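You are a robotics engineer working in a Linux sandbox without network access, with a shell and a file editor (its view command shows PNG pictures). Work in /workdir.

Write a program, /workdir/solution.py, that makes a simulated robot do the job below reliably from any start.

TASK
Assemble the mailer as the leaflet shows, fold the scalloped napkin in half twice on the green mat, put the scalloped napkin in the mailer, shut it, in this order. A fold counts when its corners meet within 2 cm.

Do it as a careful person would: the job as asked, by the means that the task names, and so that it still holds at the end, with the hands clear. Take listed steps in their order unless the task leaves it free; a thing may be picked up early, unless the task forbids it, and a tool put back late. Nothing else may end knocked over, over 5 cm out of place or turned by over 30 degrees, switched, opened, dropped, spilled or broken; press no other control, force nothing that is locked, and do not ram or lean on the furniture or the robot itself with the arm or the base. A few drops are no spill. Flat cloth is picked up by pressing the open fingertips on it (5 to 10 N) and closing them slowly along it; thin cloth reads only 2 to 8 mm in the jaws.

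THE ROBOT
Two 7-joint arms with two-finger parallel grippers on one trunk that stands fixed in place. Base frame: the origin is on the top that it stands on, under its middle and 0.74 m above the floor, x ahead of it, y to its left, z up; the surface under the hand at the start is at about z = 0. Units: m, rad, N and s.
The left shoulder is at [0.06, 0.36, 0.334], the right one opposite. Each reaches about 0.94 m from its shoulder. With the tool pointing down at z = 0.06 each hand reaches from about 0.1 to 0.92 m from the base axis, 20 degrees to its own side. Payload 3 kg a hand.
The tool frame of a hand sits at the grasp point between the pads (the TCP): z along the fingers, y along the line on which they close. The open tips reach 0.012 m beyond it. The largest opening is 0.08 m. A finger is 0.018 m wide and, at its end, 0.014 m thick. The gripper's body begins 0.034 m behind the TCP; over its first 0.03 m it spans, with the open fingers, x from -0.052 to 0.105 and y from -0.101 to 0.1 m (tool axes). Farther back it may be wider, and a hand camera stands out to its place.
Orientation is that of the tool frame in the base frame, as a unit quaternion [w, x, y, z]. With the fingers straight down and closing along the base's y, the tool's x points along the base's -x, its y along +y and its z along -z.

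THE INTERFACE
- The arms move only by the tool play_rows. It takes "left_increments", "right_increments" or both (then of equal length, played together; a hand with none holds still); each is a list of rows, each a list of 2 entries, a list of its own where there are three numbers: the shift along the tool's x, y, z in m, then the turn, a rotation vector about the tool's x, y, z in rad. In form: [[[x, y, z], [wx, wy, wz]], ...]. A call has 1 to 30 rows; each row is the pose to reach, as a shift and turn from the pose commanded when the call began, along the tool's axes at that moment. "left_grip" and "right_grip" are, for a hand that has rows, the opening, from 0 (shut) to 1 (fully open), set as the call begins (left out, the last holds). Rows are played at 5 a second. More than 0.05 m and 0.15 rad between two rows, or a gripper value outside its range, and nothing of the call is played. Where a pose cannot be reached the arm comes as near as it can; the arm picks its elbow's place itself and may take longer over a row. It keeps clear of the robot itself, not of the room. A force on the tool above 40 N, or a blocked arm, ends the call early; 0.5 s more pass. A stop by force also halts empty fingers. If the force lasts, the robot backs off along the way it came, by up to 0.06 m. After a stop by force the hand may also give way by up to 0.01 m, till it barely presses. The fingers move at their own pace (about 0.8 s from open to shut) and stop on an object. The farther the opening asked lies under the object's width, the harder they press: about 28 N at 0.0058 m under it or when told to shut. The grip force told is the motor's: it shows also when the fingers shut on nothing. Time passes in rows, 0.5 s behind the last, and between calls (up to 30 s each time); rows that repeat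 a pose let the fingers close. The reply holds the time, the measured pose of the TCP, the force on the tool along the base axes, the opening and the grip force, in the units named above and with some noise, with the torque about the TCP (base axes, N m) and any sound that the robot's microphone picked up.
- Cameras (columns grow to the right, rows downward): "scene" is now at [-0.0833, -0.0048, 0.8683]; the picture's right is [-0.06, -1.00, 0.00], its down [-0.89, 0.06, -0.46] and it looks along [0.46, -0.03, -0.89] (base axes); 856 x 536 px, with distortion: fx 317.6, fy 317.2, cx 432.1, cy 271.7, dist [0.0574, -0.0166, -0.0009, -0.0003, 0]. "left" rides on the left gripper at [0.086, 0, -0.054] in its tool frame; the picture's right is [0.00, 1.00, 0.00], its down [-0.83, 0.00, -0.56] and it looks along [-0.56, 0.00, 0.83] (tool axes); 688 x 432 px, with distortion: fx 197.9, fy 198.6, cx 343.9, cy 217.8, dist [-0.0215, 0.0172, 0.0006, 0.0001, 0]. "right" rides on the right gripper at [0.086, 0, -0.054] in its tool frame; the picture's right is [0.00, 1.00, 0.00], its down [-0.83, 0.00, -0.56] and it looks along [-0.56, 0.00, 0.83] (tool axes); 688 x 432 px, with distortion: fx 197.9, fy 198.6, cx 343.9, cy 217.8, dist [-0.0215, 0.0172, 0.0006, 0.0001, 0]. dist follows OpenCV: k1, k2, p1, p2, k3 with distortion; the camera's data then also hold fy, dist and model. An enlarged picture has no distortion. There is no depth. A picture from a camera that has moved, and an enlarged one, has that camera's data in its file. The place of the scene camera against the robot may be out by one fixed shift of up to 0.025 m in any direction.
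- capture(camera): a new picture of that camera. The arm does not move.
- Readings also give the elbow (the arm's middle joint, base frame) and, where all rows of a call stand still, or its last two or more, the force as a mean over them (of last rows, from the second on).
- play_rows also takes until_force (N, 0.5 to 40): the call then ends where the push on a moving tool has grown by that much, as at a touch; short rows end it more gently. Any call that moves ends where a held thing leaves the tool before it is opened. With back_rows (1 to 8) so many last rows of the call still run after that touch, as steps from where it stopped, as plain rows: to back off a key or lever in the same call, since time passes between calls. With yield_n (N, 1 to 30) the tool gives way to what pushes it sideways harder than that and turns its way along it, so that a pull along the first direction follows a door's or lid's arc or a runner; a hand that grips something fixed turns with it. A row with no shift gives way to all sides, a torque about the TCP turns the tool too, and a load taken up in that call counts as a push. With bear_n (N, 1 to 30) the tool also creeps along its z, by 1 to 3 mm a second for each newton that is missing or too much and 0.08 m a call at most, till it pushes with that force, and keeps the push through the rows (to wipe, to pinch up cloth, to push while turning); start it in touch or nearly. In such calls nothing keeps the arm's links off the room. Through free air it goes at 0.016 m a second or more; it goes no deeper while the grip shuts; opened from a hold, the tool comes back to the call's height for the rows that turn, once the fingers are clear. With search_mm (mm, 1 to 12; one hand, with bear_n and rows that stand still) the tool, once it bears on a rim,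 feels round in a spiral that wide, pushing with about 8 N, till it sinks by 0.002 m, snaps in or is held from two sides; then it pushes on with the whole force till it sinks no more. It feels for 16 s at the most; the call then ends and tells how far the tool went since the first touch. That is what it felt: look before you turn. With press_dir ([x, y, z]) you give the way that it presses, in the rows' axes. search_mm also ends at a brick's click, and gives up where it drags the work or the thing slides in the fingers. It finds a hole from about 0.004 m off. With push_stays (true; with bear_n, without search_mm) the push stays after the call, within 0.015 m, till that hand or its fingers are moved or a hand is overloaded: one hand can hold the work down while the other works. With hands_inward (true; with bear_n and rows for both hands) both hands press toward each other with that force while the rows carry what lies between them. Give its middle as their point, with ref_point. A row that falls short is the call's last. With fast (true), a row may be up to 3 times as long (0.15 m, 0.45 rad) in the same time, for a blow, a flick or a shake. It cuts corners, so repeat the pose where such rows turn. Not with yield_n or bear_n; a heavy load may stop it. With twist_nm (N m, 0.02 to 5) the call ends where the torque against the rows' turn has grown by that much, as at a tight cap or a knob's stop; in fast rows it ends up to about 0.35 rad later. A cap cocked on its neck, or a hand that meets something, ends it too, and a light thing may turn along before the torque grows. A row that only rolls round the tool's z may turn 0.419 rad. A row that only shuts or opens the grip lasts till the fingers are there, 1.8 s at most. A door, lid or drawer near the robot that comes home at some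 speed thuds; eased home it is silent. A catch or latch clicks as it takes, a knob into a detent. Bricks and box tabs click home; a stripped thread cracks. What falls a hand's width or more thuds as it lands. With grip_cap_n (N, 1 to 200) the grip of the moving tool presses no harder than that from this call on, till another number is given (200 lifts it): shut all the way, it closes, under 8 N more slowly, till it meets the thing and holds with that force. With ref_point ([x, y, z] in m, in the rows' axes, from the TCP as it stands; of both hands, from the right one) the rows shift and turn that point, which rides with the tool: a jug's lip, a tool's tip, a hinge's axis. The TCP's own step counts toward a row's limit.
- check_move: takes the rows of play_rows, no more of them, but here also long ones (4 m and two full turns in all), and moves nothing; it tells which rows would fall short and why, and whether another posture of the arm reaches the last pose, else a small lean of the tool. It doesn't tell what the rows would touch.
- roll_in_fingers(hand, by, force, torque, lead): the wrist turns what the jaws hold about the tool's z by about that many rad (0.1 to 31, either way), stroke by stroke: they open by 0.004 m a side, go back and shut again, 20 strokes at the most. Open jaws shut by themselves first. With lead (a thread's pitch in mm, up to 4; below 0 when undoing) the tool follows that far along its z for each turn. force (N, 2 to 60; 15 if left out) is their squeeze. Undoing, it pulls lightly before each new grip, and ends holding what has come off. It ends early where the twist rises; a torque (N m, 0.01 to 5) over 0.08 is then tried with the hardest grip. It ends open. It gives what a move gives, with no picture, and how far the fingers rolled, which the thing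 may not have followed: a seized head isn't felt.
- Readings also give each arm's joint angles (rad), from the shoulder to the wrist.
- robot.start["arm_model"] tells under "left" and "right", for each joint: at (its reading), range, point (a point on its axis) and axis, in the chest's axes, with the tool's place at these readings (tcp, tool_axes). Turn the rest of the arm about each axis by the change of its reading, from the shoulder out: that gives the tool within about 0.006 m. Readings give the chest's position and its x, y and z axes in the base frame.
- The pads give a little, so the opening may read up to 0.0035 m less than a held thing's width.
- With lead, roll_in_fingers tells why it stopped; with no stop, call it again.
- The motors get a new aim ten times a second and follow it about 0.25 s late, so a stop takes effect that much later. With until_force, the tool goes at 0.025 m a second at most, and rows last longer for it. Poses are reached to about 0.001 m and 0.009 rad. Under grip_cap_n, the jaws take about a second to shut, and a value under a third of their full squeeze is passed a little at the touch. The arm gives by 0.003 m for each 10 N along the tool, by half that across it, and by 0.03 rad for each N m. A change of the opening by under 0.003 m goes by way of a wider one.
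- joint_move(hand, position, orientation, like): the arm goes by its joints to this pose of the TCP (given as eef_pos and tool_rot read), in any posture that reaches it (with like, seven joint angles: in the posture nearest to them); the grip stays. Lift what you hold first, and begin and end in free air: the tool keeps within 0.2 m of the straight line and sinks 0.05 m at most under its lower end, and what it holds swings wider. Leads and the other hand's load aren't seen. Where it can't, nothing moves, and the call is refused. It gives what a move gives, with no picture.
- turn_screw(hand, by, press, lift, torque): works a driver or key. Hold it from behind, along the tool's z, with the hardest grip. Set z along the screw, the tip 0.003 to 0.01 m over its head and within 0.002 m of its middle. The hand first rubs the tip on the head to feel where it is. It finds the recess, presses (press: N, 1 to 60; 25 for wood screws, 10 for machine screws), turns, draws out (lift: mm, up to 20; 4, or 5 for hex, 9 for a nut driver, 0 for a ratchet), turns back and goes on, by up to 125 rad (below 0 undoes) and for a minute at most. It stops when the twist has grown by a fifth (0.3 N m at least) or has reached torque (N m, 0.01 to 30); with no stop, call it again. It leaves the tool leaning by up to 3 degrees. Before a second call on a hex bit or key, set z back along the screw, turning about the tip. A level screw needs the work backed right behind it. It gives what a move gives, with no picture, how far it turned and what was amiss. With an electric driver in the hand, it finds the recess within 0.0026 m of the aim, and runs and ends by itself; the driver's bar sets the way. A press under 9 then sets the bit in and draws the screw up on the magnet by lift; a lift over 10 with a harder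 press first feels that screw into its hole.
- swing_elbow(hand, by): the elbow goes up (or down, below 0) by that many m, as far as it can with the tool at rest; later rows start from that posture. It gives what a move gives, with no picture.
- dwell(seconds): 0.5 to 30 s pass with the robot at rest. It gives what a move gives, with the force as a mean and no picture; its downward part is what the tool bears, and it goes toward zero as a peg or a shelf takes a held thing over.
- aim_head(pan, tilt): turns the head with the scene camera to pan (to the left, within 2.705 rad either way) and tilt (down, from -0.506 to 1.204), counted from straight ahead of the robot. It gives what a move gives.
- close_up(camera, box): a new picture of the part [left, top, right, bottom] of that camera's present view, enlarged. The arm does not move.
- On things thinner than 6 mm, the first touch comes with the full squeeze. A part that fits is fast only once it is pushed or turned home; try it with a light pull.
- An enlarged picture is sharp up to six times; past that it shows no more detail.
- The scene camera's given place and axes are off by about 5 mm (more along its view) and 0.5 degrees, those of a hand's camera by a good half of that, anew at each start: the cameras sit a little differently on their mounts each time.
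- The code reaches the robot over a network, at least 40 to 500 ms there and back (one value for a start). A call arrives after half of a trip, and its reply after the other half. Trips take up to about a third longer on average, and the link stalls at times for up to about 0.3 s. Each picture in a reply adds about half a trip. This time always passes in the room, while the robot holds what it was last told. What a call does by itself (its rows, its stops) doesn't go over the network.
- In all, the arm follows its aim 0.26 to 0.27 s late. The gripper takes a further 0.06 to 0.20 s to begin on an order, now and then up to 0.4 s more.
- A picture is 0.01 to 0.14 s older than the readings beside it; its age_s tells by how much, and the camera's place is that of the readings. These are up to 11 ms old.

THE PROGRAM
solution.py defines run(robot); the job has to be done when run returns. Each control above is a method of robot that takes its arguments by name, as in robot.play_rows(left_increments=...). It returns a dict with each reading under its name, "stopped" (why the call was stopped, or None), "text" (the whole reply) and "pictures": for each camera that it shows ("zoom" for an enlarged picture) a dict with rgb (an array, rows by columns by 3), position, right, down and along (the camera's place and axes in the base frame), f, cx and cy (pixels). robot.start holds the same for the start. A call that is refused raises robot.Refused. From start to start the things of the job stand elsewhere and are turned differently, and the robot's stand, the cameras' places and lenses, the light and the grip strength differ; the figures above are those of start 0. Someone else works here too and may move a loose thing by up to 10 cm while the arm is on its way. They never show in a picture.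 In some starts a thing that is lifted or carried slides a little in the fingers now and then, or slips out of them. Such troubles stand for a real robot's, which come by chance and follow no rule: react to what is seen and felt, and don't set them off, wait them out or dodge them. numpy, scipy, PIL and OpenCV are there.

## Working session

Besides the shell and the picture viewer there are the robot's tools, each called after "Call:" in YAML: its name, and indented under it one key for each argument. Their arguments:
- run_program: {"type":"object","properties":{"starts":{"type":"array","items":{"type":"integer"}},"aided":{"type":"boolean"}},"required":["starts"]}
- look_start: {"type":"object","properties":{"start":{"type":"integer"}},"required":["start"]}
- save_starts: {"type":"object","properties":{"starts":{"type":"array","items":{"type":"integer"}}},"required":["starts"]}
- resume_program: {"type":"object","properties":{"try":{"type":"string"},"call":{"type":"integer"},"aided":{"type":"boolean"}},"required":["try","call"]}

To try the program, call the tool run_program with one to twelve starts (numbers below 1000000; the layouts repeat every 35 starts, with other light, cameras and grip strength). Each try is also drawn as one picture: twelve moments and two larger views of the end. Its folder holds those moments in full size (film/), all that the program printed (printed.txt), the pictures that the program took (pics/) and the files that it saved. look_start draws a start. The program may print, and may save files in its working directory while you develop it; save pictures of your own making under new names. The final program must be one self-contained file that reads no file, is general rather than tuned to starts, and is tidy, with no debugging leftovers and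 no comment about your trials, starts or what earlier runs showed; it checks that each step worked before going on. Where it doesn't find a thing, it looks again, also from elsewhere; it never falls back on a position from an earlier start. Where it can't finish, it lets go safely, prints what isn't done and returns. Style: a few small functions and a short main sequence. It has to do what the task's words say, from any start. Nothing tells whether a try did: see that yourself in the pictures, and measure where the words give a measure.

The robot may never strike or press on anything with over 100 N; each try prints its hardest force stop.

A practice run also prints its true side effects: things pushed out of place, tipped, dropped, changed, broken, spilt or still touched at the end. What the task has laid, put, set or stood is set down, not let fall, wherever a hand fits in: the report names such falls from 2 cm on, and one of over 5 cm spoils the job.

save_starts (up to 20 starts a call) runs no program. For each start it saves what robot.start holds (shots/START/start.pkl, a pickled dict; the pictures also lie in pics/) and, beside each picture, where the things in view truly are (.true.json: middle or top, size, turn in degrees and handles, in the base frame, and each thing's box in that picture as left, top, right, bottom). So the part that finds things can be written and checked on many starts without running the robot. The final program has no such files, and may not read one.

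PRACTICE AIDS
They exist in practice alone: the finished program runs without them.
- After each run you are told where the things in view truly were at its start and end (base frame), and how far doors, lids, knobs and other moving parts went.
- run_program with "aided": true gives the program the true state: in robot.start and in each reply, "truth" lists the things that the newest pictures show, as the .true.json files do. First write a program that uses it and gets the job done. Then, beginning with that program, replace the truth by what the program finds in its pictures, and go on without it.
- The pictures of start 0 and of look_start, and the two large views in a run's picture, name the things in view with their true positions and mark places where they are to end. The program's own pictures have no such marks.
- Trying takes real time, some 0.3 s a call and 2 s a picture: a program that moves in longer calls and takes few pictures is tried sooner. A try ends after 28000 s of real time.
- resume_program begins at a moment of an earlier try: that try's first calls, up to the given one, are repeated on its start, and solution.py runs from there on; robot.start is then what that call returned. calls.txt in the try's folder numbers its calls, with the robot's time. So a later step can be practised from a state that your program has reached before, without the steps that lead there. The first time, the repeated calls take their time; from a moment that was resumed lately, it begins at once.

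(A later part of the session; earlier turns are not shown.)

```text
truly, at the end (base frame, m): mailer middle [0.329, -0.228, 0.002], turned 70.0 degrees; scalloped napkin middle [0.414, 0.108, 0.007], its own corners [[0.471, 0.044, 0.008], [0.471, 0.056, 0.004], [0.469, 0.049, 0.005], [0.474, 0.042, 0.007]], 27% lying open; green mat top [0.37, 0.18, 0.003], turned -90.0 degrees; mailer inside top [0.325, -0.227, 0.003], turned 70.0 degrees; round seal middle [0.437, 0.475, 0.05], turned -90.0 degrees; mailer leaflet middle [0.628, 0.223, 0.133], turned -88.0 degrees; seal block middle [0.465, 0.475, 0.025], turned -90.0 degrees; mailer right inner wall middle [0.39, -0.062, 0.002], turned to 0.0 degrees (shut 90.0, open 0.0); teal hemmed napkin middle [0.295, 0.485, 0.002], its own corners [[0.229, 0.543, 0.001], [0.228, 0.538, 0.002], [0.233, 0.538, 0.003], [0.234, 0.541, 0.003]], 27% lying open; mailer right back ear middle [0.273, -0.065, 0.002], turned to 0.0 degrees (shut 90.0, open 0.0); mailer right wall top middle [0.381, -0.087, 0.002], turned to 0.0 degrees (shut 90.0, open 0.0); mailer right outer wall middle [0.371, -0.113, 0.002], turned to 0.0 degrees (shut 90.0, open 0.0); purple hemmed napkin middle [0.455, 0.63, 0.002], its own corners [[0.391, 0.691, 0.001], [0.39, 0.685, 0.002], [0.395, 0.686, 0.003], [0.396, 0.688, 0.003]], 27% lying open; green hemmed napkin middle [0.29, 0.646, 0.002], its own corners [[0.231, 0.71, 0.001], [0.229, 0.704, 0.002], [0.234, 0.705, 0.003], [0.235, 0.707, 0.003]], 27% lying open; mailer right lid wing middle [0.154, -0.052, 0.002], turned to 0.0 degrees (shut 90.0, open 0.0); mailer right front ear middle [0.478, -0.14, 0.002], turned to -0.0 degrees (shut 90.0, open 0.0)
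truly, parts that move: mailer front wall turns from 90 (shut) to 0 (open) degrees: 0 at the start, 0 to 0 on the way, 0 at the end; mailer left front ear turns from 90 (shut) to 0 (open) degrees: -0 at the start, -0 to -0 on the way, -0 at the end; mailer right front ear turns from 90 (shut) to 0 (open) degrees: -0 at the start, -0 to -0 on the way, -0 at the end; mailer left outer wall turns from 90 (shut) to 0 (open) degrees: 0 at the start, 0 to 0 on the way, 0 at the end; mailer right outer wall turns from 90 (shut) to 0 (open) degrees: 0 at the start, 0 to 0 on the way, 0 at the end; mailer left wall top turns from 90 (shut) to 0 (open) degrees: 0 at the start, 0 to 0 on the way, 0 at the end; mailer right wall top turns from 90 (shut) to 0 (open) degrees: 0 at the start, 0 to 0 on the way, 0 at the end; mailer left inner wall turns from 90 (shut) to 0 (open) degrees: 0 at the start, 0 to 0 on the way, 0 at the end
#5 size[248,246] spread[3,3] lag-1 yaw2  span 348 c0 rw2.0 lw1.6 #46 size[118,251] spread[3,4] lag-0 yaw-0  span 247 pairs [2, 3] c1 rw2.3 #69 R [[99,-136,11],[98,-127,4],[96,-134,5],[101,-139,10]] span 14
#87 size[131,137] spread[5,8] lag4 yaw-5 [[-7,3],[-8,15],[-9,8],[-4,1]] span 14 stops

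start 4: the program ran to its end; ended at 146 s after 101 calls; force stops 0; side effects: none; picture: runs/082_start4/film.png
truly, at the start (base frame, m): mailer middle [0.274, -0.28, 0.002], turned -156.0 degrees; scalloped napkin middle [0.316, 0.129, 0.003], its own corners [[0.187, 0.251, 0.004], [0.193, 0.006, 0.004], [0.44, 0.011, 0.004], [0.434, 0.255, 0.004]], 100% lying open; green mat top [0.32, 0.13, 0.003], turned -90.0 degrees; mailer inside top [0.275, -0.283, 0.003], turned -156.0 degrees; mailer leaflet middle [0.594, 0.118, 0.133], turned -89.0 degrees; mailer left lid wing middle [0.46, -0.443, 0.002], turned to 0.0 degrees (shut 90.0, open 0.0); mailer left back ear middle [0.44, -0.325, 0.002], turned to 0.0 degrees (shut 90.0, open 0.0); mailer left inner wall middle [0.435, -0.208, 0.002], turned to 0.0 degrees (shut 90.0, open 0.0); mailer left wall top middle [0.411, -0.219, 0.002], turned to 0.0 degrees (shut 90.0, open 0.0); mailer lid middle [0.362, -0.48, 0.002], turned to 0.0 degrees (shut 90.0, open 0.0); mailer left outer wall middle [0.386, -0.23, 0.002], turned to 0.0 degrees (shut 90.0, open 0.0); mailer back wall middle [0.318, -0.381, 0.002], turned to -0.0 degrees (shut 90.0, open 0.0); mailer tuck flap middle [0.405, -0.577, 0.002], turned to 0.0 degrees (shut 90.0, open 0.0); mailer left front ear middle [0.352, -0.125, 0.002], turned to -0.0 degrees (shut 90.0, open 0.0); mailer right lid wing middle [0.269, -0.528, 0.002], turned to 0.0 degrees (shut 90.0, open 0.0)
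truly, at the end (base frame, m): mailer middle [0.274, -0.28, 0.002], turned -156.0 degrees; scalloped napkin middle [0.366, 0.063, 0.007], its own corners [[0.422, 0.003, 0.008], [0.421, 0.007, 0.004], [0.423, 0.002, 0.005], [0.422, -0.001, 0.006]], 26% lying open; green mat top [0.32, 0.13, 0.003], turned -90.0 degrees; mailer inside top [0.275, -0.283, 0.003], turned -156.0 degrees; round seal middle [0.387, 0.425, 0.05], turned -90.0 degrees; seal block middle [0.415, 0.425, 0.025], turned -90.0 degrees; mailer leaflet middle [0.594, 0.118, 0.133], turned -89.0 degrees; mailer left front ear middle [0.352, -0.125, 0.002], turned to -0.0 degrees (shut 90.0, open 0.0); teal hemmed napkin middle [0.244, 0.436, 0.002], its own corners [[0.179, 0.493, 0.001], [0.178, 0.488, 0.002], [0.183, 0.489, 0.003], [0.184, 0.491, 0.003]], 27% lying open; purple hemmed napkin middle [0.404, 0.581, 0.002], its own corners [[0.341, 0.641, 0.001], [0.34, 0.635, 0.002], [0.345, 0.636, 0.003], [0.345, 0.638, 0.003]], 27% lying open; mailer front wall middle [0.229, -0.179, 0.002], turned to 0.0 degrees (shut 90.0, open 0.0); green hemmed napkin middle [0.239, 0.596, 0.002], its own corners [[0.181, 0.66, 0.001], [0.179, 0.654, 0.002], [0.184, 0.655, 0.003], [0.185, 0.657, 0.003]], 27% lying open; mailer left inner wall middle [0.435, -0.208, 0.002], turned to 0.0 degrees (shut 90.0, open 0.0); mailer left wall top middle [0.411, -0.219, 0.002], turned to 0.0 degrees (shut 90.0, open 0.0); mailer left outer wall middle [0.386, -0.23, 0.002], turned to 0.0 degrees (shut 90.0, open 0.0)
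truly, parts that move: mailer left lid wing turns from 90 (shut) to 0 (open) degrees: 0 at the start, 0 to 0 on the way, 0 at the end; mailer left back ear turns from 90 (shut) to 0 (open) degrees: 0 at the start, 0 to 0 on the way, 0 at the end; mailer left inner wall turns from 90 (shut) to 0 (open) degrees: 0 at the start, 0 to 0 on the way, 0 at the end; mailer left wall top turns from 90 (shut) to 0 (open) degrees: 0 at the start, 0 to 0 on the way, 0 at the end; mailer lid turns from 90 (shut) to 0 (open) degrees: 0 at the start, 0 to 0 on the way, 0 at the end; mailer left outer wall turns from 90 (shut) to 0 (open) degrees: 0 at the start, 0 to 0 on the way, 0 at the end; mailer back wall turns from 90 (shut) to 0 (open) degrees: -0 at the start, -0 to -0 on the way, -0 at the end; mailer tuck flap turns from 90 (shut) to 0 (open) degrees: 0 at the start, 0 to 0 on the way, 0 at the end
#5 size[243,242] spread[1,1] lag0 yaw1  span 349 c0 rw1.5 lw1.7 #44 size[119,242] spread[0,3] lag5 yaw0  span 247 pairs [5, 7] c0 rw2.8 #68 R [[107,-121,8],[98,-123,4],[101,-128,5],[100,-130,7]] span 11
#87 size[123,134] spread[8,8] lag14 yaw-7 [[7,9],[1,4],[4,-1],[3,-3]] span 13 
 DRAW0[-6, -9] #101 size[121,133] spread[2,9] lag9 yaw-8 [[2,0],[0,4],[3,-1],[2,-4]] span 8 stops

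start 5: the program ran to its end; ended at 152 s after 98 calls; force stops 0; side effects: none; picture: runs/082_start5/film.png
truly, at the start (base frame, m): mailer middle [0.286, -0.244, 0.002], turned -179.0 degrees; scalloped napkin middle [0.366, 0.129, 0.003], its own corners [[0.238, 0.25, 0.004], [0.243, 0.006, 0.004], [0.49, 0.01, 0.004], [0.484, 0.255, 0.004]], 100% lying open; green mat top [0.37, 0.13, 0.003], turned -90.0 degrees; mailer inside top [0.286, -0.248, 0.003], turned -179.0 degrees; mailer leaflet middle [0.64, 0.131, 0.133], turned -88.0 degrees; mailer left back ear middle [0.422, -0.35, 0.002], turned to 0.0 degrees (shut 90.0, open 0.0); mailer left lid wing middle [0.396, -0.466, 0.002], turned to 0.0 degrees (shut 90.0, open 0.0); mailer left inner wall middle [0.463, -0.24, 0.002], turned to 0.0 degrees (shut 90.0, open 0.0); mailer left wall top middle [0.436, -0.24, 0.002], turned to 0.0 degrees (shut 90.0, open 0.0); mailer left outer wall middle [0.409, -0.241, 0.002], turned to 0.0 degrees (shut 90.0, open 0.0); mailer back wall middle [0.289, -0.355, 0.002], turned to -0.0 degrees (shut 90.0, open 0.0); round seal middle [0.437, 0.425, 0.05], turned -90.0 degrees; mailer lid middle [0.291, -0.463, 0.002], turned to 0.0 degrees (shut 90.0, open 0.0); seal block middle [0.465, 0.425, 0.025], turned -90.0 degrees; mailer left front ear middle [0.417, -0.132, 0.002], turned to -0.0 degrees (shut 90.0, open 0.0); mailer tuck flap middle [0.293, -0.569, 0.002], turned to 0.0 degrees (shut 90.0, open 0.0)
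truly, at the end (base frame, m): mailer middle [0.286, -0.244, 0.002], turned -179.0 degrees; scalloped napkin middle [0.417, 0.058, 0.007], its own corners [[0.471, -0.001, 0.009], [0.47, -0.004, 0.004], [0.47, -0.009, 0.005], [0.469, -0.003, 0.008]], 27% lying open; green mat top [0.37, 0.13, 0.003], turned -90.0 degrees; mailer inside top [0.286, -0.248, 0.003], turned -179.0 degrees; round seal middle [0.437, 0.425, 0.05], turned -90.0 degrees; mailer leaflet middle [0.64, 0.131, 0.133], turned -88.0 degrees; seal block middle [0.465, 0.425, 0.025], turned -90.0 degrees; teal hemmed napkin middle [0.295, 0.435, 0.002], its own corners [[0.229, 0.493, 0.001], [0.228, 0.488, 0.002], [0.233, 0.488, 0.003], [0.234, 0.491, 0.003]], 27% lying open; mailer left front ear middle [0.417, -0.132, 0.002], turned to -0.0 degrees (shut 90.0, open 0.0); mailer front wall middle [0.284, -0.134, 0.002], turned to 0.0 degrees (shut 90.0, open 0.0); purple hemmed napkin middle [0.455, 0.58, 0.002], its own corners [[0.391, 0.641, 0.001], [0.39, 0.635, 0.002], [0.395, 0.636, 0.003], [0.396, 0.638, 0.003]], 27% lying open; green hemmed napkin middle [0.29, 0.596, 0.002], its own corners [[0.231, 0.66, 0.001], [0.229, 0.654, 0.002], [0.234, 0.655, 0.003], [0.235, 0.657, 0.003]], 27% lying open; mailer right front ear middle [0.15, -0.138, 0.002], turned to -0.0 degrees (shut 90.0, open 0.0); mailer left outer wall middle [0.409, -0.241, 0.002], turned to 0.0 degrees (shut 90.0, open 0.0); mailer left wall top middle [0.436, -0.24, 0.002], turned to 0.0 degrees (shut 90.0, open 0.0); mailer left inner wall middle [0.463, -0.24, 0.002], turned to 0.0 degrees (shut 90.0, open 0.0)
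truly, parts that move: mailer left back ear turns from 90 (shut) to 0 (open) degrees: 0 at the start, 0 to 0 on the way, 0 at the end; mailer left lid wing turns from 90 (shut) to 0 (open) degrees: 0 at the start, 0 to 0 on the way, 0 at the end; mailer left inner wall turns from 90 (shut) to 0 (open) degrees: 0 at the start, 0 to 0 on the way, 0 at the end; mailer left wall top turns from 90 (shut) to 0 (open) degrees: 0 at the start, 0 to 0 on the way, 0 at the end; mailer left outer wall turns from 90 (shut) to 0 (open) degrees: 0 at the start, 0 to 0 on the way, 0 at the end; mailer back wall turns from 90 (shut) to 0 (open) degrees: -0 at the start, -0 to -0 on the way, -0 at the end; mailer lid turns from 90 (shut) to 0 (open) degrees: 0 at the start, 0 to 0 on the way, 0 at the end; mailer left front ear turns from 90 (shut) to 0 (open) degrees: -0 at the start, -0 to -0 on the way, -0 at the end
#3 size[253,252] spread[3,3] lag-1 yaw2  span 348 c0 rw1.5 lw1.4 #44 size[127,257] spread[2,4] lag3 yaw2  span 245 pairs [2, 5] c2 r!w2.4 #68 R [[102,-117,15],[103,-125,4],[103,-129,5],[102,-122,13]] span 16
#85 size[129,138] spread[11,6] lag7 yaw-7 [[2,15],[1,7],[0,3],[-2,8]] span 12 
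 DRAW0[-3, -12] #98 size[131,140] spread[7,9] lag12 yaw-11 [[1,11],[0,8],[1,3],[-1,8]] span 8 stops #62 gather:9

start 7: the program ran to its end; ended at 131 s after 89 calls; force stops 0; side effects: none; picture: runs/082_start7/film.png
truly, at the start (base frame, m): mailer middle [0.352, -0.278, 0.002], turned 118.0 degrees; scalloped napkin middle [0.316, 0.129, 0.003], its own corners [[0.187, 0.251, 0.004], [0.193, 0.006, 0.004], [0.44, 0.011, 0.004], [0.434, 0.255, 0.004]], 100% lying open; green mat top [0.32, 0.13, 0.003], turned -90.0 degrees; mailer inside top [0.348, -0.28, 0.003], turned 118.0 degrees; mailer leaflet middle [0.582, 0.169, 0.133], turned -87.0 degrees; mailer left front ear middle [0.511, -0.345, 0.002], turned to -0.0 degrees (shut 90.0, open 0.0); mailer left outer wall middle [0.41, -0.386, 0.002], turned to 0.0 degrees (shut 90.0, open 0.0); mailer left wall top middle [0.422, -0.41, 0.002], turned to 0.0 degrees (shut 90.0, open 0.0); mailer left inner wall middle [0.435, -0.434, 0.002], turned to 0.0 degrees (shut 90.0, open 0.0); mailer front wall middle [0.449, -0.226, 0.002], turned to 0.0 degrees (shut 90.0, open 0.0); mailer left back ear middle [0.318, -0.447, 0.002], turned to 0.0 degrees (shut 90.0, open 0.0); mailer back wall middle [0.254, -0.33, 0.002], turned to -0.0 degrees (shut 90.0, open 0.0); mailer right front ear middle [0.386, -0.108, 0.002], turned to -0.0 degrees (shut 90.0, open 0.0); mailer right outer wall middle [0.295, -0.17, 0.002], turned to 0.0 degrees (shut 90.0, open 0.0); round seal middle [0.387, 0.425, 0.05], turned -90.0 degrees; seal block middle [0.415, 0.425, 0.025], turned -90.0 degrees
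truly, at the end (base frame, m): mailer middle [0.352, -0.278, 0.002], turned 118.0 degrees; scalloped napkin middle [0.362, 0.058, 0.007], its own corners [[0.425, -0.003, 0.008], [0.417, 0.007, 0.004], [0.417, 0.003, 0.004], [0.421, -0.008, 0.006]], 28% lying open; green mat top [0.32, 0.13, 0.003], turned -90.0 degrees; mailer inside top [0.348, -0.28, 0.003], turned 118.0 degrees; round seal middle [0.387, 0.425, 0.05], turned -90.0 degrees; mailer leaflet middle [0.582, 0.169, 0.133], turned -87.0 degrees; seal block middle [0.415, 0.425, 0.025], turned -90.0 degrees; mailer right front ear middle [0.386, -0.108, 0.002], turned to -0.0 degrees (shut 90.0, open 0.0); mailer right inner wall middle [0.269, -0.122, 0.002], turned to 0.0 degrees (shut 90.0, open 0.0); teal hemmed napkin middle [0.244, 0.436, 0.002], its own corners [[0.179, 0.493, 0.001], [0.178, 0.488, 0.002], [0.183, 0.489, 0.003], [0.184, 0.491, 0.003]], 27% lying open; mailer right wall top middle [0.282, -0.146, 0.002], turned to 0.0 degrees (shut 90.0, open 0.0); purple hemmed napkin middle [0.404, 0.581, 0.002], its own corners [[0.341, 0.641, 0.001], [0.34, 0.635, 0.002], [0.345, 0.636, 0.003], [0.345, 0.638, 0.003]], 27% lying open; mailer right outer wall middle [0.295, -0.17, 0.002], turned to 0.0 degrees (shut 90.0, open 0.0); green hemmed napkin middle [0.239, 0.596, 0.002], its own corners [[0.181, 0.66, 0.001], [0.179, 0.654, 0.002], [0.184, 0.655, 0.003], [0.185, 0.657, 0.003]], 27% lying open; mailer right back ear middle [0.193, -0.211, 0.002], turned to 0.0 degrees (shut 90.0, open 0.0); mailer front wall middle [0.449, -0.226, 0.002], turned to 0.0 degrees (shut 90.0, open 0.0)
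truly, parts that move: mailer left front ear turns from 90 (shut) to 0 (open) degrees: -0 at the start, -0 to -0 on the way, -0 at the end; mailer left outer wall turns from 90 (shut) to 0 (open) degrees: 0 at the start, 0 to 0 on the way, 0 at the end; mailer left wall top turns from 90 (shut) to 0 (open) degrees: 0 at the start, 0 to 0 on the way, 0 at the end; mailer left inner wall turns from 90 (shut) to 0 (open) degrees: 0 at the start, 0 to 0 on the way, 0 at the end; mailer front wall turns from 90 (shut) to 0 (open) degrees: 0 at the start, 0 to 0 on the way, 0 at the end; mailer left back ear turns from 90 (shut) to 0 (open) degrees: 0 at the start, 0 to 0 on the way, 0 at the end; mailer back wall turns from 90 (shut) to 0 (open) degrees: -0 at the start, -0 to -0 on the way, -0 at the end; mailer right front ear turns from 90 (shut) to 0 (open) degrees: -0 at the start, -0 to -0 on the way, -0 at the end
#5 size[252,250] spread[3,4] lag-1 yaw2  span 349 c0 rw1.5 lw1.6 #47 size[117,257] spread[3,3] lag1 yaw0  span 245 pairs [2, 3] c1 rw2.9 #72 R [[95,-131,18],[95,-124,4],[96,-127,5],[98,-136,16]] span 17
#89 size[132,140] spread[3,10] lag10 yaw-4 [[-3,6],[-12,16],[-11,12],[-7,1]] span 16 stops

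start 8: the program ran to its end; ended at 138 s after 86 calls; force stops 0; side effects: none; picture: runs/082_start8/film.png
truly, at the start (base frame, m): mailer middle [0.394, -0.209, 0.002], turned 87.0 degrees; scalloped napkin middle [0.366, 0.229, 0.003], its own corners [[0.237, 0.351, 0.004], [0.243, 0.106, 0.004], [0.49, 0.111, 0.004], [0.484, 0.355, 0.004]], 100% lying open; green mat top [0.37, 0.23, 0.003], turned -90.0 degrees; mailer inside top [0.39, -0.209, 0.003], turned 87.0 degrees; mailer leaflet middle [0.631, 0.242, 0.133], turned -88.0 degrees; mailer front wall middle [0.505, -0.215, 0.002], turned to 0.0 degrees (shut 90.0, open 0.0); mailer left front ear middle [0.497, -0.349, 0.002], turned to -0.0 degrees (shut 90.0, open 0.0); mailer left outer wall middle [0.388, -0.331, 0.002], turned to 0.0 degrees (shut 90.0, open 0.0); mailer right front ear middle [0.511, -0.081, 0.002], turned to -0.0 degrees (shut 90.0, open 0.0); mailer left wall top middle [0.387, -0.359, 0.002], turned to 0.0 degrees (shut 90.0, open 0.0); mailer left inner wall middle [0.385, -0.386, 0.002], turned to 0.0 degrees (shut 90.0, open 0.0); mailer right outer wall middle [0.401, -0.087, 0.002], turned to 0.0 degrees (shut 90.0, open 0.0); mailer right wall top middle [0.402, -0.059, 0.002], turned to 0.0 degrees (shut 90.0, open 0.0); mailer back wall middle [0.284, -0.203, 0.002], turned to -0.0 degrees (shut 90.0, open 0.0); mailer right inner wall middle [0.404, -0.033, 0.002], turned to 0.0 degrees (shut 90.0, open 0.0); round seal middle [0.437, 0.525, 0.05], turned -90.0 degrees
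truly, at the end (base frame, m): mailer middle [0.394, -0.209, 0.002], turned 87.0 degrees; scalloped napkin middle [0.408, 0.174, 0.008], its own corners [[0.466, 0.117, 0.008], [0.465, 0.118, 0.004], [0.464, 0.116, 0.005], [0.463, 0.109, 0.008]], 25% lying open; green mat top [0.37, 0.23, 0.003], turned -90.0 degrees; mailer inside top [0.39, -0.209, 0.003], turned 87.0 degrees; mailer leaflet middle [0.631, 0.242, 0.133], turned -88.0 degrees; mailer left outer wall middle [0.388, -0.331, 0.002], turned to 0.0 degrees (shut 90.0, open 0.0); mailer left wall top middle [0.387, -0.359, 0.002], turned to 0.0 degrees (shut 90.0, open 0.0); mailer left inner wall middle [0.385, -0.386, 0.002], turned to 0.0 degrees (shut 90.0, open 0.0); mailer left front ear middle [0.497, -0.349, 0.002], turned to -0.0 degrees (shut 90.0, open 0.0); mailer right inner wall middle [0.404, -0.033, 0.002], turned to 0.0 degrees (shut 90.0, open 0.0); mailer front wall middle [0.505, -0.215, 0.002], turned to 0.0 degrees (shut 90.0, open 0.0); mailer left back ear middle [0.278, -0.337, 0.002], turned to 0.0 degrees (shut 90.0, open 0.0); round seal middle [0.437, 0.525, 0.05], turned -90.0 degrees; mailer right wall top middle [0.402, -0.059, 0.002], turned to 0.0 degrees (shut 90.0, open 0.0); mailer back wall middle [0.284, -0.203, 0.002], turned to -0.0 degrees (shut 90.0, open 0.0); seal block middle [0.465, 0.525, 0.025], turned -90.0 degrees
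truly, parts that move: mailer front wall turns from 90 (shut) to 0 (open) degrees: 0 at the start, 0 to 0 on the way, 0 at the end; mailer left front ear turns from 90 (shut) to 0 (open) degrees: -0 at the start, -0 to -0 on the way, -0 at the end; mailer left outer wall turns from 90 (shut) to 0 (open) degrees: 0 at the start, 0 to 0 on the way, 0 at the end; mailer right front ear turns from 90 (shut) to 0 (open) degrees: -0 at the start, -0 to -0 on the way, -0 at the end; mailer left wall top turns from 90 (shut) to 0 (open) degrees: 0 at the start, 0 to 0 on the way, 0 at the end; mailer left inner wall turns from 90 (shut) to 0 (open) degrees: 0 at the start, 0 to 0 on the way, 0 at the end; mailer right outer wall turns from 90 (shut) to 0 (open) degrees: 0 at the start, 0 to 0 on the way, 0 at the end; mailer right wall top turns from 90 (shut) to 0 (open) degrees: 0 at the start, 0 to 0 on the way, 0 at the end
#3 size[245,244] spread[2,1] lag-3 yaw2  span 349 c0 rw1.6 lw1.6 #44 size[117,246] spread[2,3] lag2 yaw-2  span 245 pairs [1, 3] c1 lw3.2 #68 R [[93,-111,23],[94,-112,4],[93,-114,5],[91,-118,17]] span 19
#86 size[121,133] spread[6,7] lag9 yaw-7 [[5,5],[4,6],[3,4],[3,-3]] span 9 stops

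start 10: the program ran to its end; ended at 139 s after 86 calls; force stops 0; side effects: none; picture: runs/082_start10/film.png
truly, at the start (base frame, m): mailer middle [0.39, -0.248, 0.002], turned 137.0 degrees; scalloped napkin middle [0.366, 0.179, 0.003], its own corners [[0.237, 0.301, 0.004], [0.243, 0.056, 0.004], [0.49, 0.061, 0.004], [0.484, 0.305, 0.004]], 100% lying open; green mat top [0.37, 0.18, 0.003], turned -90.0 degrees; mailer inside top [0.388, -0.251, 0.003], turned 137.0 degrees; mailer leaflet middle [0.634, 0.227, 0.133], turned -87.0 degrees; mailer left outer wall middle [0.479, -0.332, 0.002], turned to 0.0 degrees (shut 90.0, open 0.0); mailer left wall top middle [0.499, -0.351, 0.002], turned to 0.0 degrees (shut 90.0, open 0.0); mailer left inner wall middle [0.519, -0.37, 0.002], turned to 0.0 degrees (shut 90.0, open 0.0); mailer left front ear middle [0.563, -0.261, 0.002], turned to -0.0 degrees (shut 90.0, open 0.0); mailer front wall middle [0.466, -0.168, 0.002], turned to 0.0 degrees (shut 90.0, open 0.0); mailer left back ear middle [0.412, -0.42, 0.002], turned to 0.0 degrees (shut 90.0, open 0.0); mailer back wall middle [0.314, -0.329, 0.002], turned to -0.0 degrees (shut 90.0, open 0.0); mailer right outer wall middle [0.301, -0.164, 0.002], turned to 0.0 degrees (shut 90.0, open 0.0); seal block middle [0.465, 0.475, 0.025], turned -90.0 degrees; round seal middle [0.437, 0.475, 0.05], turned -90.0 degrees; mailer right front ear middle [0.368, -0.077, 0.002], turned to -0.0 degrees (shut 90.0, open 0.0)
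truly, at the end (base frame, m): mailer middle [0.39, -0.248, 0.002], turned 137.0 degrees; scalloped napkin middle [0.413, 0.107, 0.007], its own corners [[0.472, 0.049, 0.009], [0.471, 0.047, 0.004], [0.466, 0.043, 0.005], [0.465, 0.042, 0.009]], 27% lying open; green mat top [0.37, 0.18, 0.003], turned -90.0 degrees; mailer inside top [0.388, -0.251, 0.003], turned 137.0 degrees; round seal middle [0.437, 0.475, 0.05], turned -90.0 degrees; mailer leaflet middle [0.634, 0.227, 0.133], turned -87.0 degrees; seal block middle [0.465, 0.475, 0.025], turned -90.0 degrees; teal hemmed napkin middle [0.294, 0.486, 0.002], its own corners [[0.229, 0.543, 0.001], [0.228, 0.538, 0.002], [0.233, 0.539, 0.003], [0.234, 0.541, 0.003]], 27% lying open; mailer right front ear middle [0.368, -0.077, 0.002], turned to -0.0 degrees (shut 90.0, open 0.0); purple hemmed napkin middle [0.454, 0.631, 0.002], its own corners [[0.391, 0.691, 0.001], [0.39, 0.685, 0.002], [0.395, 0.686, 0.003], [0.395, 0.688, 0.003]], 27% lying open; green hemmed napkin middle [0.289, 0.646, 0.002], its own corners [[0.231, 0.71, 0.001], [0.229, 0.704, 0.002], [0.234, 0.705, 0.003], [0.235, 0.707, 0.003]], 27% lying open; mailer right inner wall middle [0.262, -0.127, 0.002], turned to 0.0 degrees (shut 90.0, open 0.0); mailer right wall top middle [0.282, -0.145, 0.002], turned to 0.0 degrees (shut 90.0, open 0.0); mailer right outer wall middle [0.301, -0.164, 0.002], turned to 0.0 degrees (shut 90.0, open 0.0); mailer front wall middle [0.466, -0.168, 0.002], turned to 0.0 degrees (shut 90.0, open 0.0)
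truly, parts that move: mailer left outer wall turns from 90 (shut) to 0 (open) degrees: 0 at the start, 0 to 0 on the way, 0 at the end; mailer left wall top turns from 90 (shut) to 0 (open) degrees: 0 at the start, 0 to 0 on the way, 0 at the end; mailer left inner wall turns from 90 (shut) to 0 (open) degrees: 0 at the start, 0 to 0 on the way, 0 at the end; mailer left front ear turns from 90 (shut) to 0 (open) degrees: -0 at the start, -0 to -0 on the way, -0 at the end; mailer front wall turns from 90 (shut) to 0 (open) degrees: 0 at the start, 0 to 0 on the way, 0 at the end; mailer left back ear turns from 90 (shut) to 0 (open) degrees: 0 at the start, 0 to 0 on the way, 0 at the end; mailer back wall turns from 90 (shut) to 0 (open) degrees: -0 at the start, -0 to -0 on the way, -0 at the end; mailer right outer wall turns from 90 (shut) to 0 (open) degrees: 0 at the start, 0 to 0 on the way, 0 at the end
#6 size[249,247] spread[2,1] lag-1 yaw2  span 349 c0 rw1.5 lw1.6 #46 size[117,253] spread[1,6] lag5 yaw-1  span 245 pairs [2, 6] c0 rw3.3 #68 R [[100,-120,25],[100,-133,4],[96,-137,5],[94,-134,18]] span 27
#86 size[126,130] spread[2,6] lag4 yaw-5 [[-4,2],[-5,0],[-9,-4],[-10,-5]] span 10 stops

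start 13: the program ran to its end; ended at 133 s after 87 calls; force stops 0; side effects: none; picture: runs/082_start13/film.png
truly, at the start (base frame, m): mailer middle [0.354, -0.239, 0.002], turned -139.0 degrees; scalloped napkin middle [0.316, 0.129, 0.003], its own corners [[0.187, 0.251, 0.004], [0.193, 0.006, 0.004], [0.44, 0.011, 0.004], [0.434, 0.255, 0.004]], 100% lying open; green mat top [0.32, 0.13, 0.003], turned -90.0 degrees; mailer inside top [0.357, -0.242, 0.003], turned -139.0 degrees; mailer leaflet middle [0.584, 0.174, 0.133], turned -89.0 degrees; mailer left lid wing middle [0.581, -0.338, 0.002], turned to 0.0 degrees (shut 90.0, open 0.0); mailer lid middle [0.499, -0.403, 0.002], turned to 0.0 degrees (shut 90.0, open 0.0); mailer back wall middle [0.427, -0.322, 0.002], turned to -0.0 degrees (shut 90.0, open 0.0); mailer left back ear middle [0.527, -0.232, 0.002], turned to 0.0 degrees (shut 90.0, open 0.0); mailer tuck flap middle [0.569, -0.483, 0.002], turned to 0.0 degrees (shut 90.0, open 0.0); mailer right lid wing middle [0.424, -0.477, 0.002], turned to 0.0 degrees (shut 90.0, open 0.0); mailer left outer wall middle [0.446, -0.158, 0.002], turned to 0.0 degrees (shut 90.0, open 0.0); mailer left wall top middle [0.466, -0.14, 0.002], turned to 0.0 degrees (shut 90.0, open 0.0); mailer right back ear middle [0.326, -0.409, 0.002], turned to 0.0 degrees (shut 90.0, open 0.0); mailer left inner wall middle [0.487, -0.122, 0.002], turned to 0.0 degrees (shut 90.0, open 0.0); mailer right outer wall middle [0.262, -0.32, 0.002], turned to 0.0 degrees (shut 90.0, open 0.0)
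truly, at the end (base frame, m): mailer middle [0.354, -0.239, 0.002], turned -139.0 degrees; scalloped napkin middle [0.359, 0.062, 0.008], its own corners [[0.392, 0.03, 0.012], [0.404, 0.002, 0.004], [0.419, -0.011, 0.004], [0.415, -0.004, 0.011]], 28% lying open; green mat top [0.32, 0.13, 0.003], turned -90.0 degrees; mailer inside top [0.357, -0.242, 0.003], turned -139.0 degrees; round seal middle [0.387, 0.425, 0.05], turned -90.0 degrees; seal block middle [0.415, 0.425, 0.025], turned -90.0 degrees; mailer leaflet middle [0.584, 0.174, 0.133], turned -89.0 degrees; mailer left front ear middle [0.382, -0.068, 0.002], turned to -0.0 degrees (shut 90.0, open 0.0); teal hemmed napkin middle [0.244, 0.436, 0.002], its own corners [[0.179, 0.493, 0.001], [0.178, 0.488, 0.002], [0.183, 0.489, 0.003], [0.184, 0.491, 0.003]], 27% lying open; purple hemmed napkin middle [0.404, 0.581, 0.002], its own corners [[0.341, 0.641, 0.001], [0.34, 0.635, 0.002], [0.345, 0.636, 0.003], [0.345, 0.638, 0.003]], 27% lying open; mailer front wall middle [0.281, -0.156, 0.002], turned to 0.0 degrees (shut 90.0, open 0.0); mailer left inner wall middle [0.487, -0.122, 0.002], turned to 0.0 degrees (shut 90.0, open 0.0); mailer left wall top middle [0.466, -0.14, 0.002], turned to 0.0 degrees (shut 90.0, open 0.0); mailer left outer wall middle [0.446, -0.158, 0.002], turned to 0.0 degrees (shut 90.0, open 0.0); green hemmed napkin middle [0.239, 0.596, 0.002], its own corners [[0.181, 0.66, 0.001], [0.179, 0.654, 0.002], [0.184, 0.655, 0.003], [0.185, 0.657, 0.003]], 27% lying open
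truly, parts that move: mailer left lid wing turns from 90 (shut) to 0 (open) degrees: 0 at the start, 0 to 0 on the way, 0 at the end; mailer lid turns from 90 (shut) to 0 (open) degrees: 0 at the start, 0 to 0 on the way, 0 at the end; mailer back wall turns from 90 (shut) to 0 (open) degrees: -0 at the start, -0 to -0 on the way, -0 at the end; mailer left back ear turns from 90 (shut) to 0 (open) degrees: 0 at the start, 0 to 0 on the way, 0 at the end; mailer tuck flap turns from 90 (shut) to 0 (open) degrees: 0 at the start, 0 to 0 on the way, 0 at the end; mailer right lid wing turns from 90 (shut) to 0 (open) degrees: 0 at the start, 0 to 0 on the way, 0 at the end; mailer left outer wall turns from 90 (shut) to 0 (open) degrees: 0 at the start, 0 to 0 on the way, 0 at the end; mailer left wall top turns from 90 (shut) to 0 (open) degrees: 0 at the start, 0 to 0 on the way, 0 at the end
#4 size[258,256] spread[3,3] lag-2 yaw2  span 349 c0 rw1.6 lw1.1 #45 size[140,262] spread[2,4] lag4 yaw-4  span 254 pairs [20, 33] c1 rw2.6 #67 R [[72,-101,10],[84,-130,4],[99,-142,4],[94,-131,19]] span 49
#87 size[149,143] spread[7,2] lag1 yaw-13 [[-34,40],[-16,15],[1,6],[-4,12]] span 49 stops

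start 20: the program ran to its end; ended at 169 s after 118 calls; force stops 2, the hardest at 40 N; side effects: none; picture: runs/082_start20/film.png
truly, at the start (base frame, m): mailer middle [0.293, -0.359, 0.002], turned -87.0 degrees; scalloped napkin middle [0.316, 0.029, 0.003], its own corners [[0.188, 0.151, 0.004], [0.194, -0.094, 0.004], [0.44, -0.089, 0.004], [0.434, 0.155, 0.004]], 100% lying open; green mat top [0.32, 0.03, 0.003], turned -90.0 degrees; mailer inside top [0.297, -0.358, 0.003], turned -87.0 degrees; mailer leaflet middle [0.595, 0.052, 0.133], turned -90.0 degrees; mailer right back ear middle [0.409, -0.487, 0.002], turned to 0.0 degrees (shut 90.0, open 0.0); mailer right lid wing middle [0.523, -0.451, 0.002], turned to 0.0 degrees (shut 90.0, open 0.0); mailer back wall middle [0.403, -0.353, 0.002], turned to -0.0 degrees (shut 90.0, open 0.0); mailer right outer wall middle [0.299, -0.481, 0.002], turned to 0.0 degrees (shut 90.0, open 0.0); mailer right wall top middle [0.301, -0.508, 0.002], turned to 0.0 degrees (shut 90.0, open 0.0); mailer lid middle [0.512, -0.347, 0.002], turned to 0.0 degrees (shut 90.0, open 0.0); mailer right inner wall middle [0.302, -0.535, 0.002], turned to 0.0 degrees (shut 90.0, open 0.0); mailer left lid wing middle [0.512, -0.242, 0.002], turned to 0.0 degrees (shut 90.0, open 0.0); mailer left back ear middle [0.395, -0.219, 0.002], turned to 0.0 degrees (shut 90.0, open 0.0); mailer tuck flap middle [0.617, -0.342, 0.002], turned to 0.0 degrees (shut 90.0, open 0.0); mailer left inner wall middle [0.284, -0.182, 0.002], turned to 0.0 degrees (shut 90.0, open 0.0)
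truly, at the end (base frame, m): mailer middle [0.293, -0.359, 0.002], turned -87.0 degrees; scalloped napkin middle [0.365, -0.042, 0.007], its own corners [[0.428, -0.103, 0.007], [0.423, -0.091, 0.004], [0.424, -0.095, 0.005], [0.423, -0.11, 0.005]], 27% lying open; green mat top [0.32, 0.03, 0.003], turned -90.0 degrees; mailer inside top [0.297, -0.358, 0.003], turned -87.0 degrees; round seal middle [0.387, 0.325, 0.05], turned -90.0 degrees; seal block middle [0.415, 0.325, 0.025], turned -90.0 degrees; mailer leaflet middle [0.595, 0.052, 0.133], turned -90.0 degrees; mailer left inner wall middle [0.284, -0.182, 0.002], turned to 0.0 degrees (shut 90.0, open 0.0); mailer left wall top middle [0.285, -0.209, 0.002], turned to 0.0 degrees (shut 90.0, open 0.0); mailer left back ear middle [0.395, -0.219, 0.002], turned to 0.0 degrees (shut 90.0, open 0.0); teal hemmed napkin middle [0.244, 0.336, 0.002], its own corners [[0.179, 0.393, 0.001], [0.178, 0.388, 0.002], [0.183, 0.389, 0.003], [0.184, 0.391, 0.003]], 27% lying open; mailer left outer wall middle [0.287, -0.236, 0.002], turned to 0.0 degrees (shut 90.0, open 0.0); purple hemmed napkin middle [0.404, 0.481, 0.002], its own corners [[0.341, 0.541, 0.001], [0.34, 0.535, 0.002], [0.345, 0.536, 0.003], [0.346, 0.538, 0.003]], 27% lying open; mailer left front ear middle [0.177, -0.231, 0.002], turned to -0.0 degrees (shut 90.0, open 0.0); green hemmed napkin middle [0.239, 0.496, 0.002], its own corners [[0.181, 0.56, 0.001], [0.179, 0.554, 0.002], [0.184, 0.555, 0.003], [0.185, 0.557, 0.003]], 27% lying open; mailer left lid wing middle [0.512, -0.242, 0.002], turned to 0.0 degrees (shut 90.0, open 0.0)
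truly, parts that move: mailer right back ear turns from 90 (shut) to 0 (open) degrees: 0 at the start, 0 to 0 on the way, 0 at the end; mailer right lid wing turns from 90 (shut) to 0 (open) degrees: 0 at the start, 0 to 0 on the way, 0 at the end; mailer back wall turns from 90 (shut) to 0 (open) degrees: -0 at the start, -0 to -0 on the way, -0 at the end; mailer right outer wall turns from 90 (shut) to 0 (open) degrees: 0 at the start, 0 to 0 on the way, 0 at the end; mailer right wall top turns from 90 (shut) to 0 (open) degrees: 0 at the start, 0 to 0 on the way, 0 at the end; mailer lid turns from 90 (shut) to 0 (open) degrees: 0 at the start, 0 to 0 on the way, 0 at the end; mailer right inner wall turns from 90 (shut) to 0 (open) degrees: 0 at the start, 0 to 0 on the way, 0 at the end; mailer left lid wing turns from 90 (shut) to 0 (open) degrees: 0 at the start, 0 to 0 on the way, 0 at the end
#5 size[242,241] spread[3,3] lag0 yaw1  span 348 c0 r!w0.0 r!w1.5 lw1.8 #55 size[113,245] spread[2,4] lag1 yaw1  span 246 pairs [1, 4] c4 rw6.8 c160 rw2.8 #99 R [[100,-81,27],[103,-121,4],[104,-125,5],[98,-91,30]] span 49
#118 size[128,138] spread[5,6] lag10 yaw-5 [[7,7],[1,19],[2,15],[3,0]] span 19 stops #18 touch:6 #28 touch:6

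start 22: the program ran to its end; ended at 143 s after 83 calls; force stops 0; side effects: none; picture: runs/082_start22/film.png
truly, at the start (base frame, m): mailer middle [0.241, -0.179, 0.002], turned -144.0 degrees; scalloped napkin middle [0.366, 0.279, 0.003], its own corners [[0.237, 0.401, 0.004], [0.243, 0.156, 0.004], [0.49, 0.161, 0.004], [0.484, 0.405, 0.004]], 100% lying open; green mat top [0.37, 0.28, 0.003], turned -90.0 degrees; mailer inside top [0.244, -0.182, 0.003], turned -144.0 degrees; mailer leaflet middle [0.637, 0.284, 0.133], turned -89.0 degrees; mailer left back ear middle [0.414, -0.188, 0.002], turned to 0.0 degrees (shut 90.0, open 0.0); mailer left lid wing middle [0.458, -0.299, 0.002], turned to 0.0 degrees (shut 90.0, open 0.0); mailer left inner wall middle [0.384, -0.075, 0.002], turned to 0.0 degrees (shut 90.0, open 0.0); round seal middle [0.437, 0.575, 0.05], turned -90.0 degrees; mailer left wall top middle [0.362, -0.091, 0.002], turned to 0.0 degrees (shut 90.0, open 0.0); seal block middle [0.465, 0.575, 0.025], turned -90.0 degrees; mailer left outer wall middle [0.34, -0.107, 0.002], turned to 0.0 degrees (shut 90.0, open 0.0); mailer lid middle [0.371, -0.356, 0.002], turned to 0.0 degrees (shut 90.0, open 0.0); mailer back wall middle [0.306, -0.268, 0.002], turned to -0.0 degrees (shut 90.0, open 0.0); mailer tuck flap middle [0.433, -0.441, 0.002], turned to 0.0 degrees (shut 90.0, open 0.0); mailer left front ear middle [0.285, -0.012, 0.002], turned to -0.0 degrees (shut 90.0, open 0.0)
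truly, at the end (base frame, m): mailer middle [0.241, -0.179, 0.002], turned -144.0 degrees; scalloped napkin middle [0.413, 0.216, 0.008], its own corners [[0.473, 0.157, 0.007], [0.466, 0.162, 0.004], [0.467, 0.156, 0.005], [0.47, 0.151, 0.006]], 26% lying open; green mat top [0.37, 0.28, 0.003], turned -90.0 degrees; mailer inside top [0.244, -0.182, 0.003], turned -144.0 degrees; mailer leaflet middle [0.637, 0.284, 0.133], turned -89.0 degrees; mailer left lid wing middle [0.458, -0.299, 0.002], turned to 0.0 degrees (shut 90.0, open 0.0); mailer left back ear middle [0.414, -0.188, 0.002], turned to 0.0 degrees (shut 90.0, open 0.0); round seal middle [0.437, 0.575, 0.05], turned -90.0 degrees; mailer lid middle [0.371, -0.356, 0.002], turned to 0.0 degrees (shut 90.0, open 0.0); seal block middle [0.465, 0.575, 0.025], turned -90.0 degrees; mailer tuck flap middle [0.433, -0.441, 0.002], turned to 0.0 degrees (shut 90.0, open 0.0); mailer left front ear middle [0.285, -0.012, 0.002], turned to -0.0 degrees (shut 90.0, open 0.0); mailer back wall middle [0.306, -0.268, 0.002], turned to -0.0 degrees (shut 90.0, open 0.0); teal hemmed napkin middle [0.294, 0.586, 0.002], its own corners [[0.229, 0.643, 0.001], [0.228, 0.638, 0.002], [0.233, 0.639, 0.003], [0.234, 0.641, 0.003]], 27% lying open; mailer left inner wall middle [0.384, -0.075, 0.002], turned to 0.0 degrees (shut 90.0, open 0.0); mailer left wall top middle [0.362, -0.091, 0.002], turned to 0.0 degrees (shut 90.0, open 0.0)
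truly, parts that move: mailer left back ear turns from 90 (shut) to 0 (open) degrees: 0 at the start, 0 to 0 on the way, 0 at the end; mailer left lid wing turns from 90 (shut) to 0 (open) degrees: 0 at the start, 0 to 0 on the way, 0 at the end; mailer left inner wall turns from 90 (shut) to 0 (open) degrees: 0 at the start, 0 to 0 on the way, 0 at the end; mailer left wall top turns from 90 (shut) to 0 (open) degrees: 0 at the start, 0 to 0 on the way, 0 at the end; mailer left outer wall turns from 90 (shut) to 0 (open) degrees: 0 at the start, 0 to 0 on the way, 0 at the end; mailer lid turns from 90 (shut) to 0 (open) degrees: 0 at the start, 0 to 0 on the way, 0 at the end; mailer back wall turns from 90 (shut) to 0 (open) degrees: -0 at the start, -0 to -0 on the way, -0 at the end; mailer tuck flap turns from 90 (shut) to 0 (open) degrees: 0 at the start, 0 to 0 on the way, 0 at the end
#3 size[247,245] spread[2,1] lag-1 yaw2  span 349 c0 rw1.8 lw1.6 #42 size[121,246] spread[1,2] lag3 yaw-1  span 245 pairs [3, 3] c0 lw2.9 #65 R [[99,-124,16],[95,-120,4],[96,-125,5],[99,-130,9]] span 13
#83 size[124,137] spread[4,8] lag10 yaw-7 [[3,8],[-5,12],[-3,6],[0,2]] span 12 stops

start 26: the program ran to its end; ended at 148 s after 100 calls; force stops 0; side effects: none; picture: runs/082_start26/film.png
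truly, at the start (base frame, m): mailer middle [0.448, -0.249, 0.002], turned 131.0 degrees; scalloped napkin middle [0.316, 0.129, 0.003], its own corners [[0.188, 0.25, 0.004], [0.193, 0.006, 0.004], [0.44, 0.01, 0.004], [0.434, 0.255, 0.004]], 100% lying open; green mat top [0.32, 0.13, 0.003], turned -90.0 degrees; mailer inside top [0.445, -0.251, 0.003], turned 131.0 degrees; mailer leaflet middle [0.593, 0.17, 0.133], turned -88.0 degrees; mailer left wall top middle [0.547, -0.361, 0.002], turned to 0.0 degrees (shut 90.0, open 0.0); mailer left inner wall middle [0.564, -0.381, 0.002], turned to 0.0 degrees (shut 90.0, open 0.0); mailer left outer wall middle [0.529, -0.341, 0.002], turned to 0.0 degrees (shut 90.0, open 0.0); mailer left front ear middle [0.618, -0.277, 0.002], turned to -0.0 degrees (shut 90.0, open 0.0); mailer right front ear middle [0.442, -0.076, 0.002], turned to -0.0 degrees (shut 90.0, open 0.0); mailer left back ear middle [0.454, -0.421, 0.002], turned to 0.0 degrees (shut 90.0, open 0.0); mailer front wall middle [0.531, -0.176, 0.002], turned to 0.0 degrees (shut 90.0, open 0.0); mailer back wall middle [0.365, -0.322, 0.002], turned to -0.0 degrees (shut 90.0, open 0.0); round seal middle [0.387, 0.425, 0.05], turned -90.0 degrees; seal block middle [0.415, 0.425, 0.025], turned -90.0 degrees; mailer left lid wing middle [0.348, -0.476, 0.002], turned to 0.0 degrees (shut 90.0, open 0.0)
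truly, at the end (base frame, m): mailer middle [0.448, -0.249, 0.002], turned 131.0 degrees; scalloped napkin middle [0.367, 0.047, 0.008], its own corners [[0.422, -0.012, 0.01], [0.417, -0.013, 0.004], [0.42, -0.02, 0.005], [0.417, -0.021, 0.008]], 26% lying open; green mat top [0.32, 0.13, 0.003], turned -90.0 degrees; mailer inside top [0.445, -0.251, 0.003], turned 131.0 degrees; round seal middle [0.387, 0.425, 0.05], turned -90.0 degrees; seal block middle [0.415, 0.425, 0.025], turned -90.0 degrees; mailer leaflet middle [0.593, 0.17, 0.133], turned -88.0 degrees; mailer right front ear middle [0.442, -0.076, 0.002], turned to -0.0 degrees (shut 90.0, open 0.0); mailer right inner wall middle [0.331, -0.116, 0.002], turned to 0.0 degrees (shut 90.0, open 0.0); mailer right wall top middle [0.349, -0.136, 0.002], turned to 0.0 degrees (shut 90.0, open 0.0); teal hemmed napkin middle [0.245, 0.435, 0.002], its own corners [[0.179, 0.493, 0.001], [0.178, 0.488, 0.002], [0.183, 0.488, 0.003], [0.184, 0.491, 0.003]], 27% lying open; purple hemmed napkin middle [0.405, 0.58, 0.002], its own corners [[0.341, 0.641, 0.001], [0.34, 0.635, 0.002], [0.345, 0.636, 0.003], [0.346, 0.638, 0.003]], 27% lying open; mailer right outer wall middle [0.367, -0.157, 0.002], turned to 0.0 degrees (shut 90.0, open 0.0); green hemmed napkin middle [0.24, 0.596, 0.002], its own corners [[0.181, 0.66, 0.001], [0.179, 0.654, 0.002], [0.184, 0.655, 0.003], [0.185, 0.657, 0.003]], 27% lying open; mailer right back ear middle [0.277, -0.22, 0.002], turned to 0.0 degrees (shut 90.0, open 0.0); mailer front wall middle [0.531, -0.176, 0.002], turned to 0.0 degrees (shut 90.0, open 0.0)
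truly, parts that move: mailer left wall top turns from 90 (shut) to 0 (open) degrees: 0 at the start, 0 to 0 on the way, 0 at the end; mailer left inner wall turns from 90 (shut) to 0 (open) degrees: 0 at the start, 0 to 0 on the way, 0 at the end; mailer left outer wall turns from 90 (shut) to 0 (open) degrees: 0 at the start, 0 to 0 on the way, 0 at the end; mailer left front ear turns from 90 (shut) to 0 (open) degrees: -0 at the start, -0 to -0 on the way, -0 at the end; mailer right front ear turns from 90 (shut) to 0 (open) degrees: -0 at the start, -0 to -0 on the way, -0 at the end; mailer left back ear turns from 90 (shut) to 0 (open) degrees: 0 at the start, 0 to 0 on the way, 0 at the end; mailer front wall turns from 90 (shut) to 0 (open) degrees: 0 at the start, 0 to 0 on the way, 0 at the end; mailer back wall turns from 90 (shut) to 0 (open) degrees: -0 at the start, -0 to -0 on the way, -0 at the end
#6 size[250,249] spread[3,3] lag-1 yaw1  span 348 c0 rw1.6 lw1.4 #44 size[123,252] spread[3,4] lag1 yaw2  span 245 pairs [5, 4] c0 rw2.5 #68 R [[108,-118,20],[102,-128,4],[106,-134,5],[102,-134,11]] span 22
#87 size[126,140] spread[14,16] lag17 yaw-10 [[3,19],[-3,10],[2,5],[-1,3]] span 17 
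 DRAW0[-5, -15] #100 size[125,139] spread[10,17] lag15 yaw-12 [[0,15],[-5,13],[-1,6],[-4,5]] span 10 stops
```

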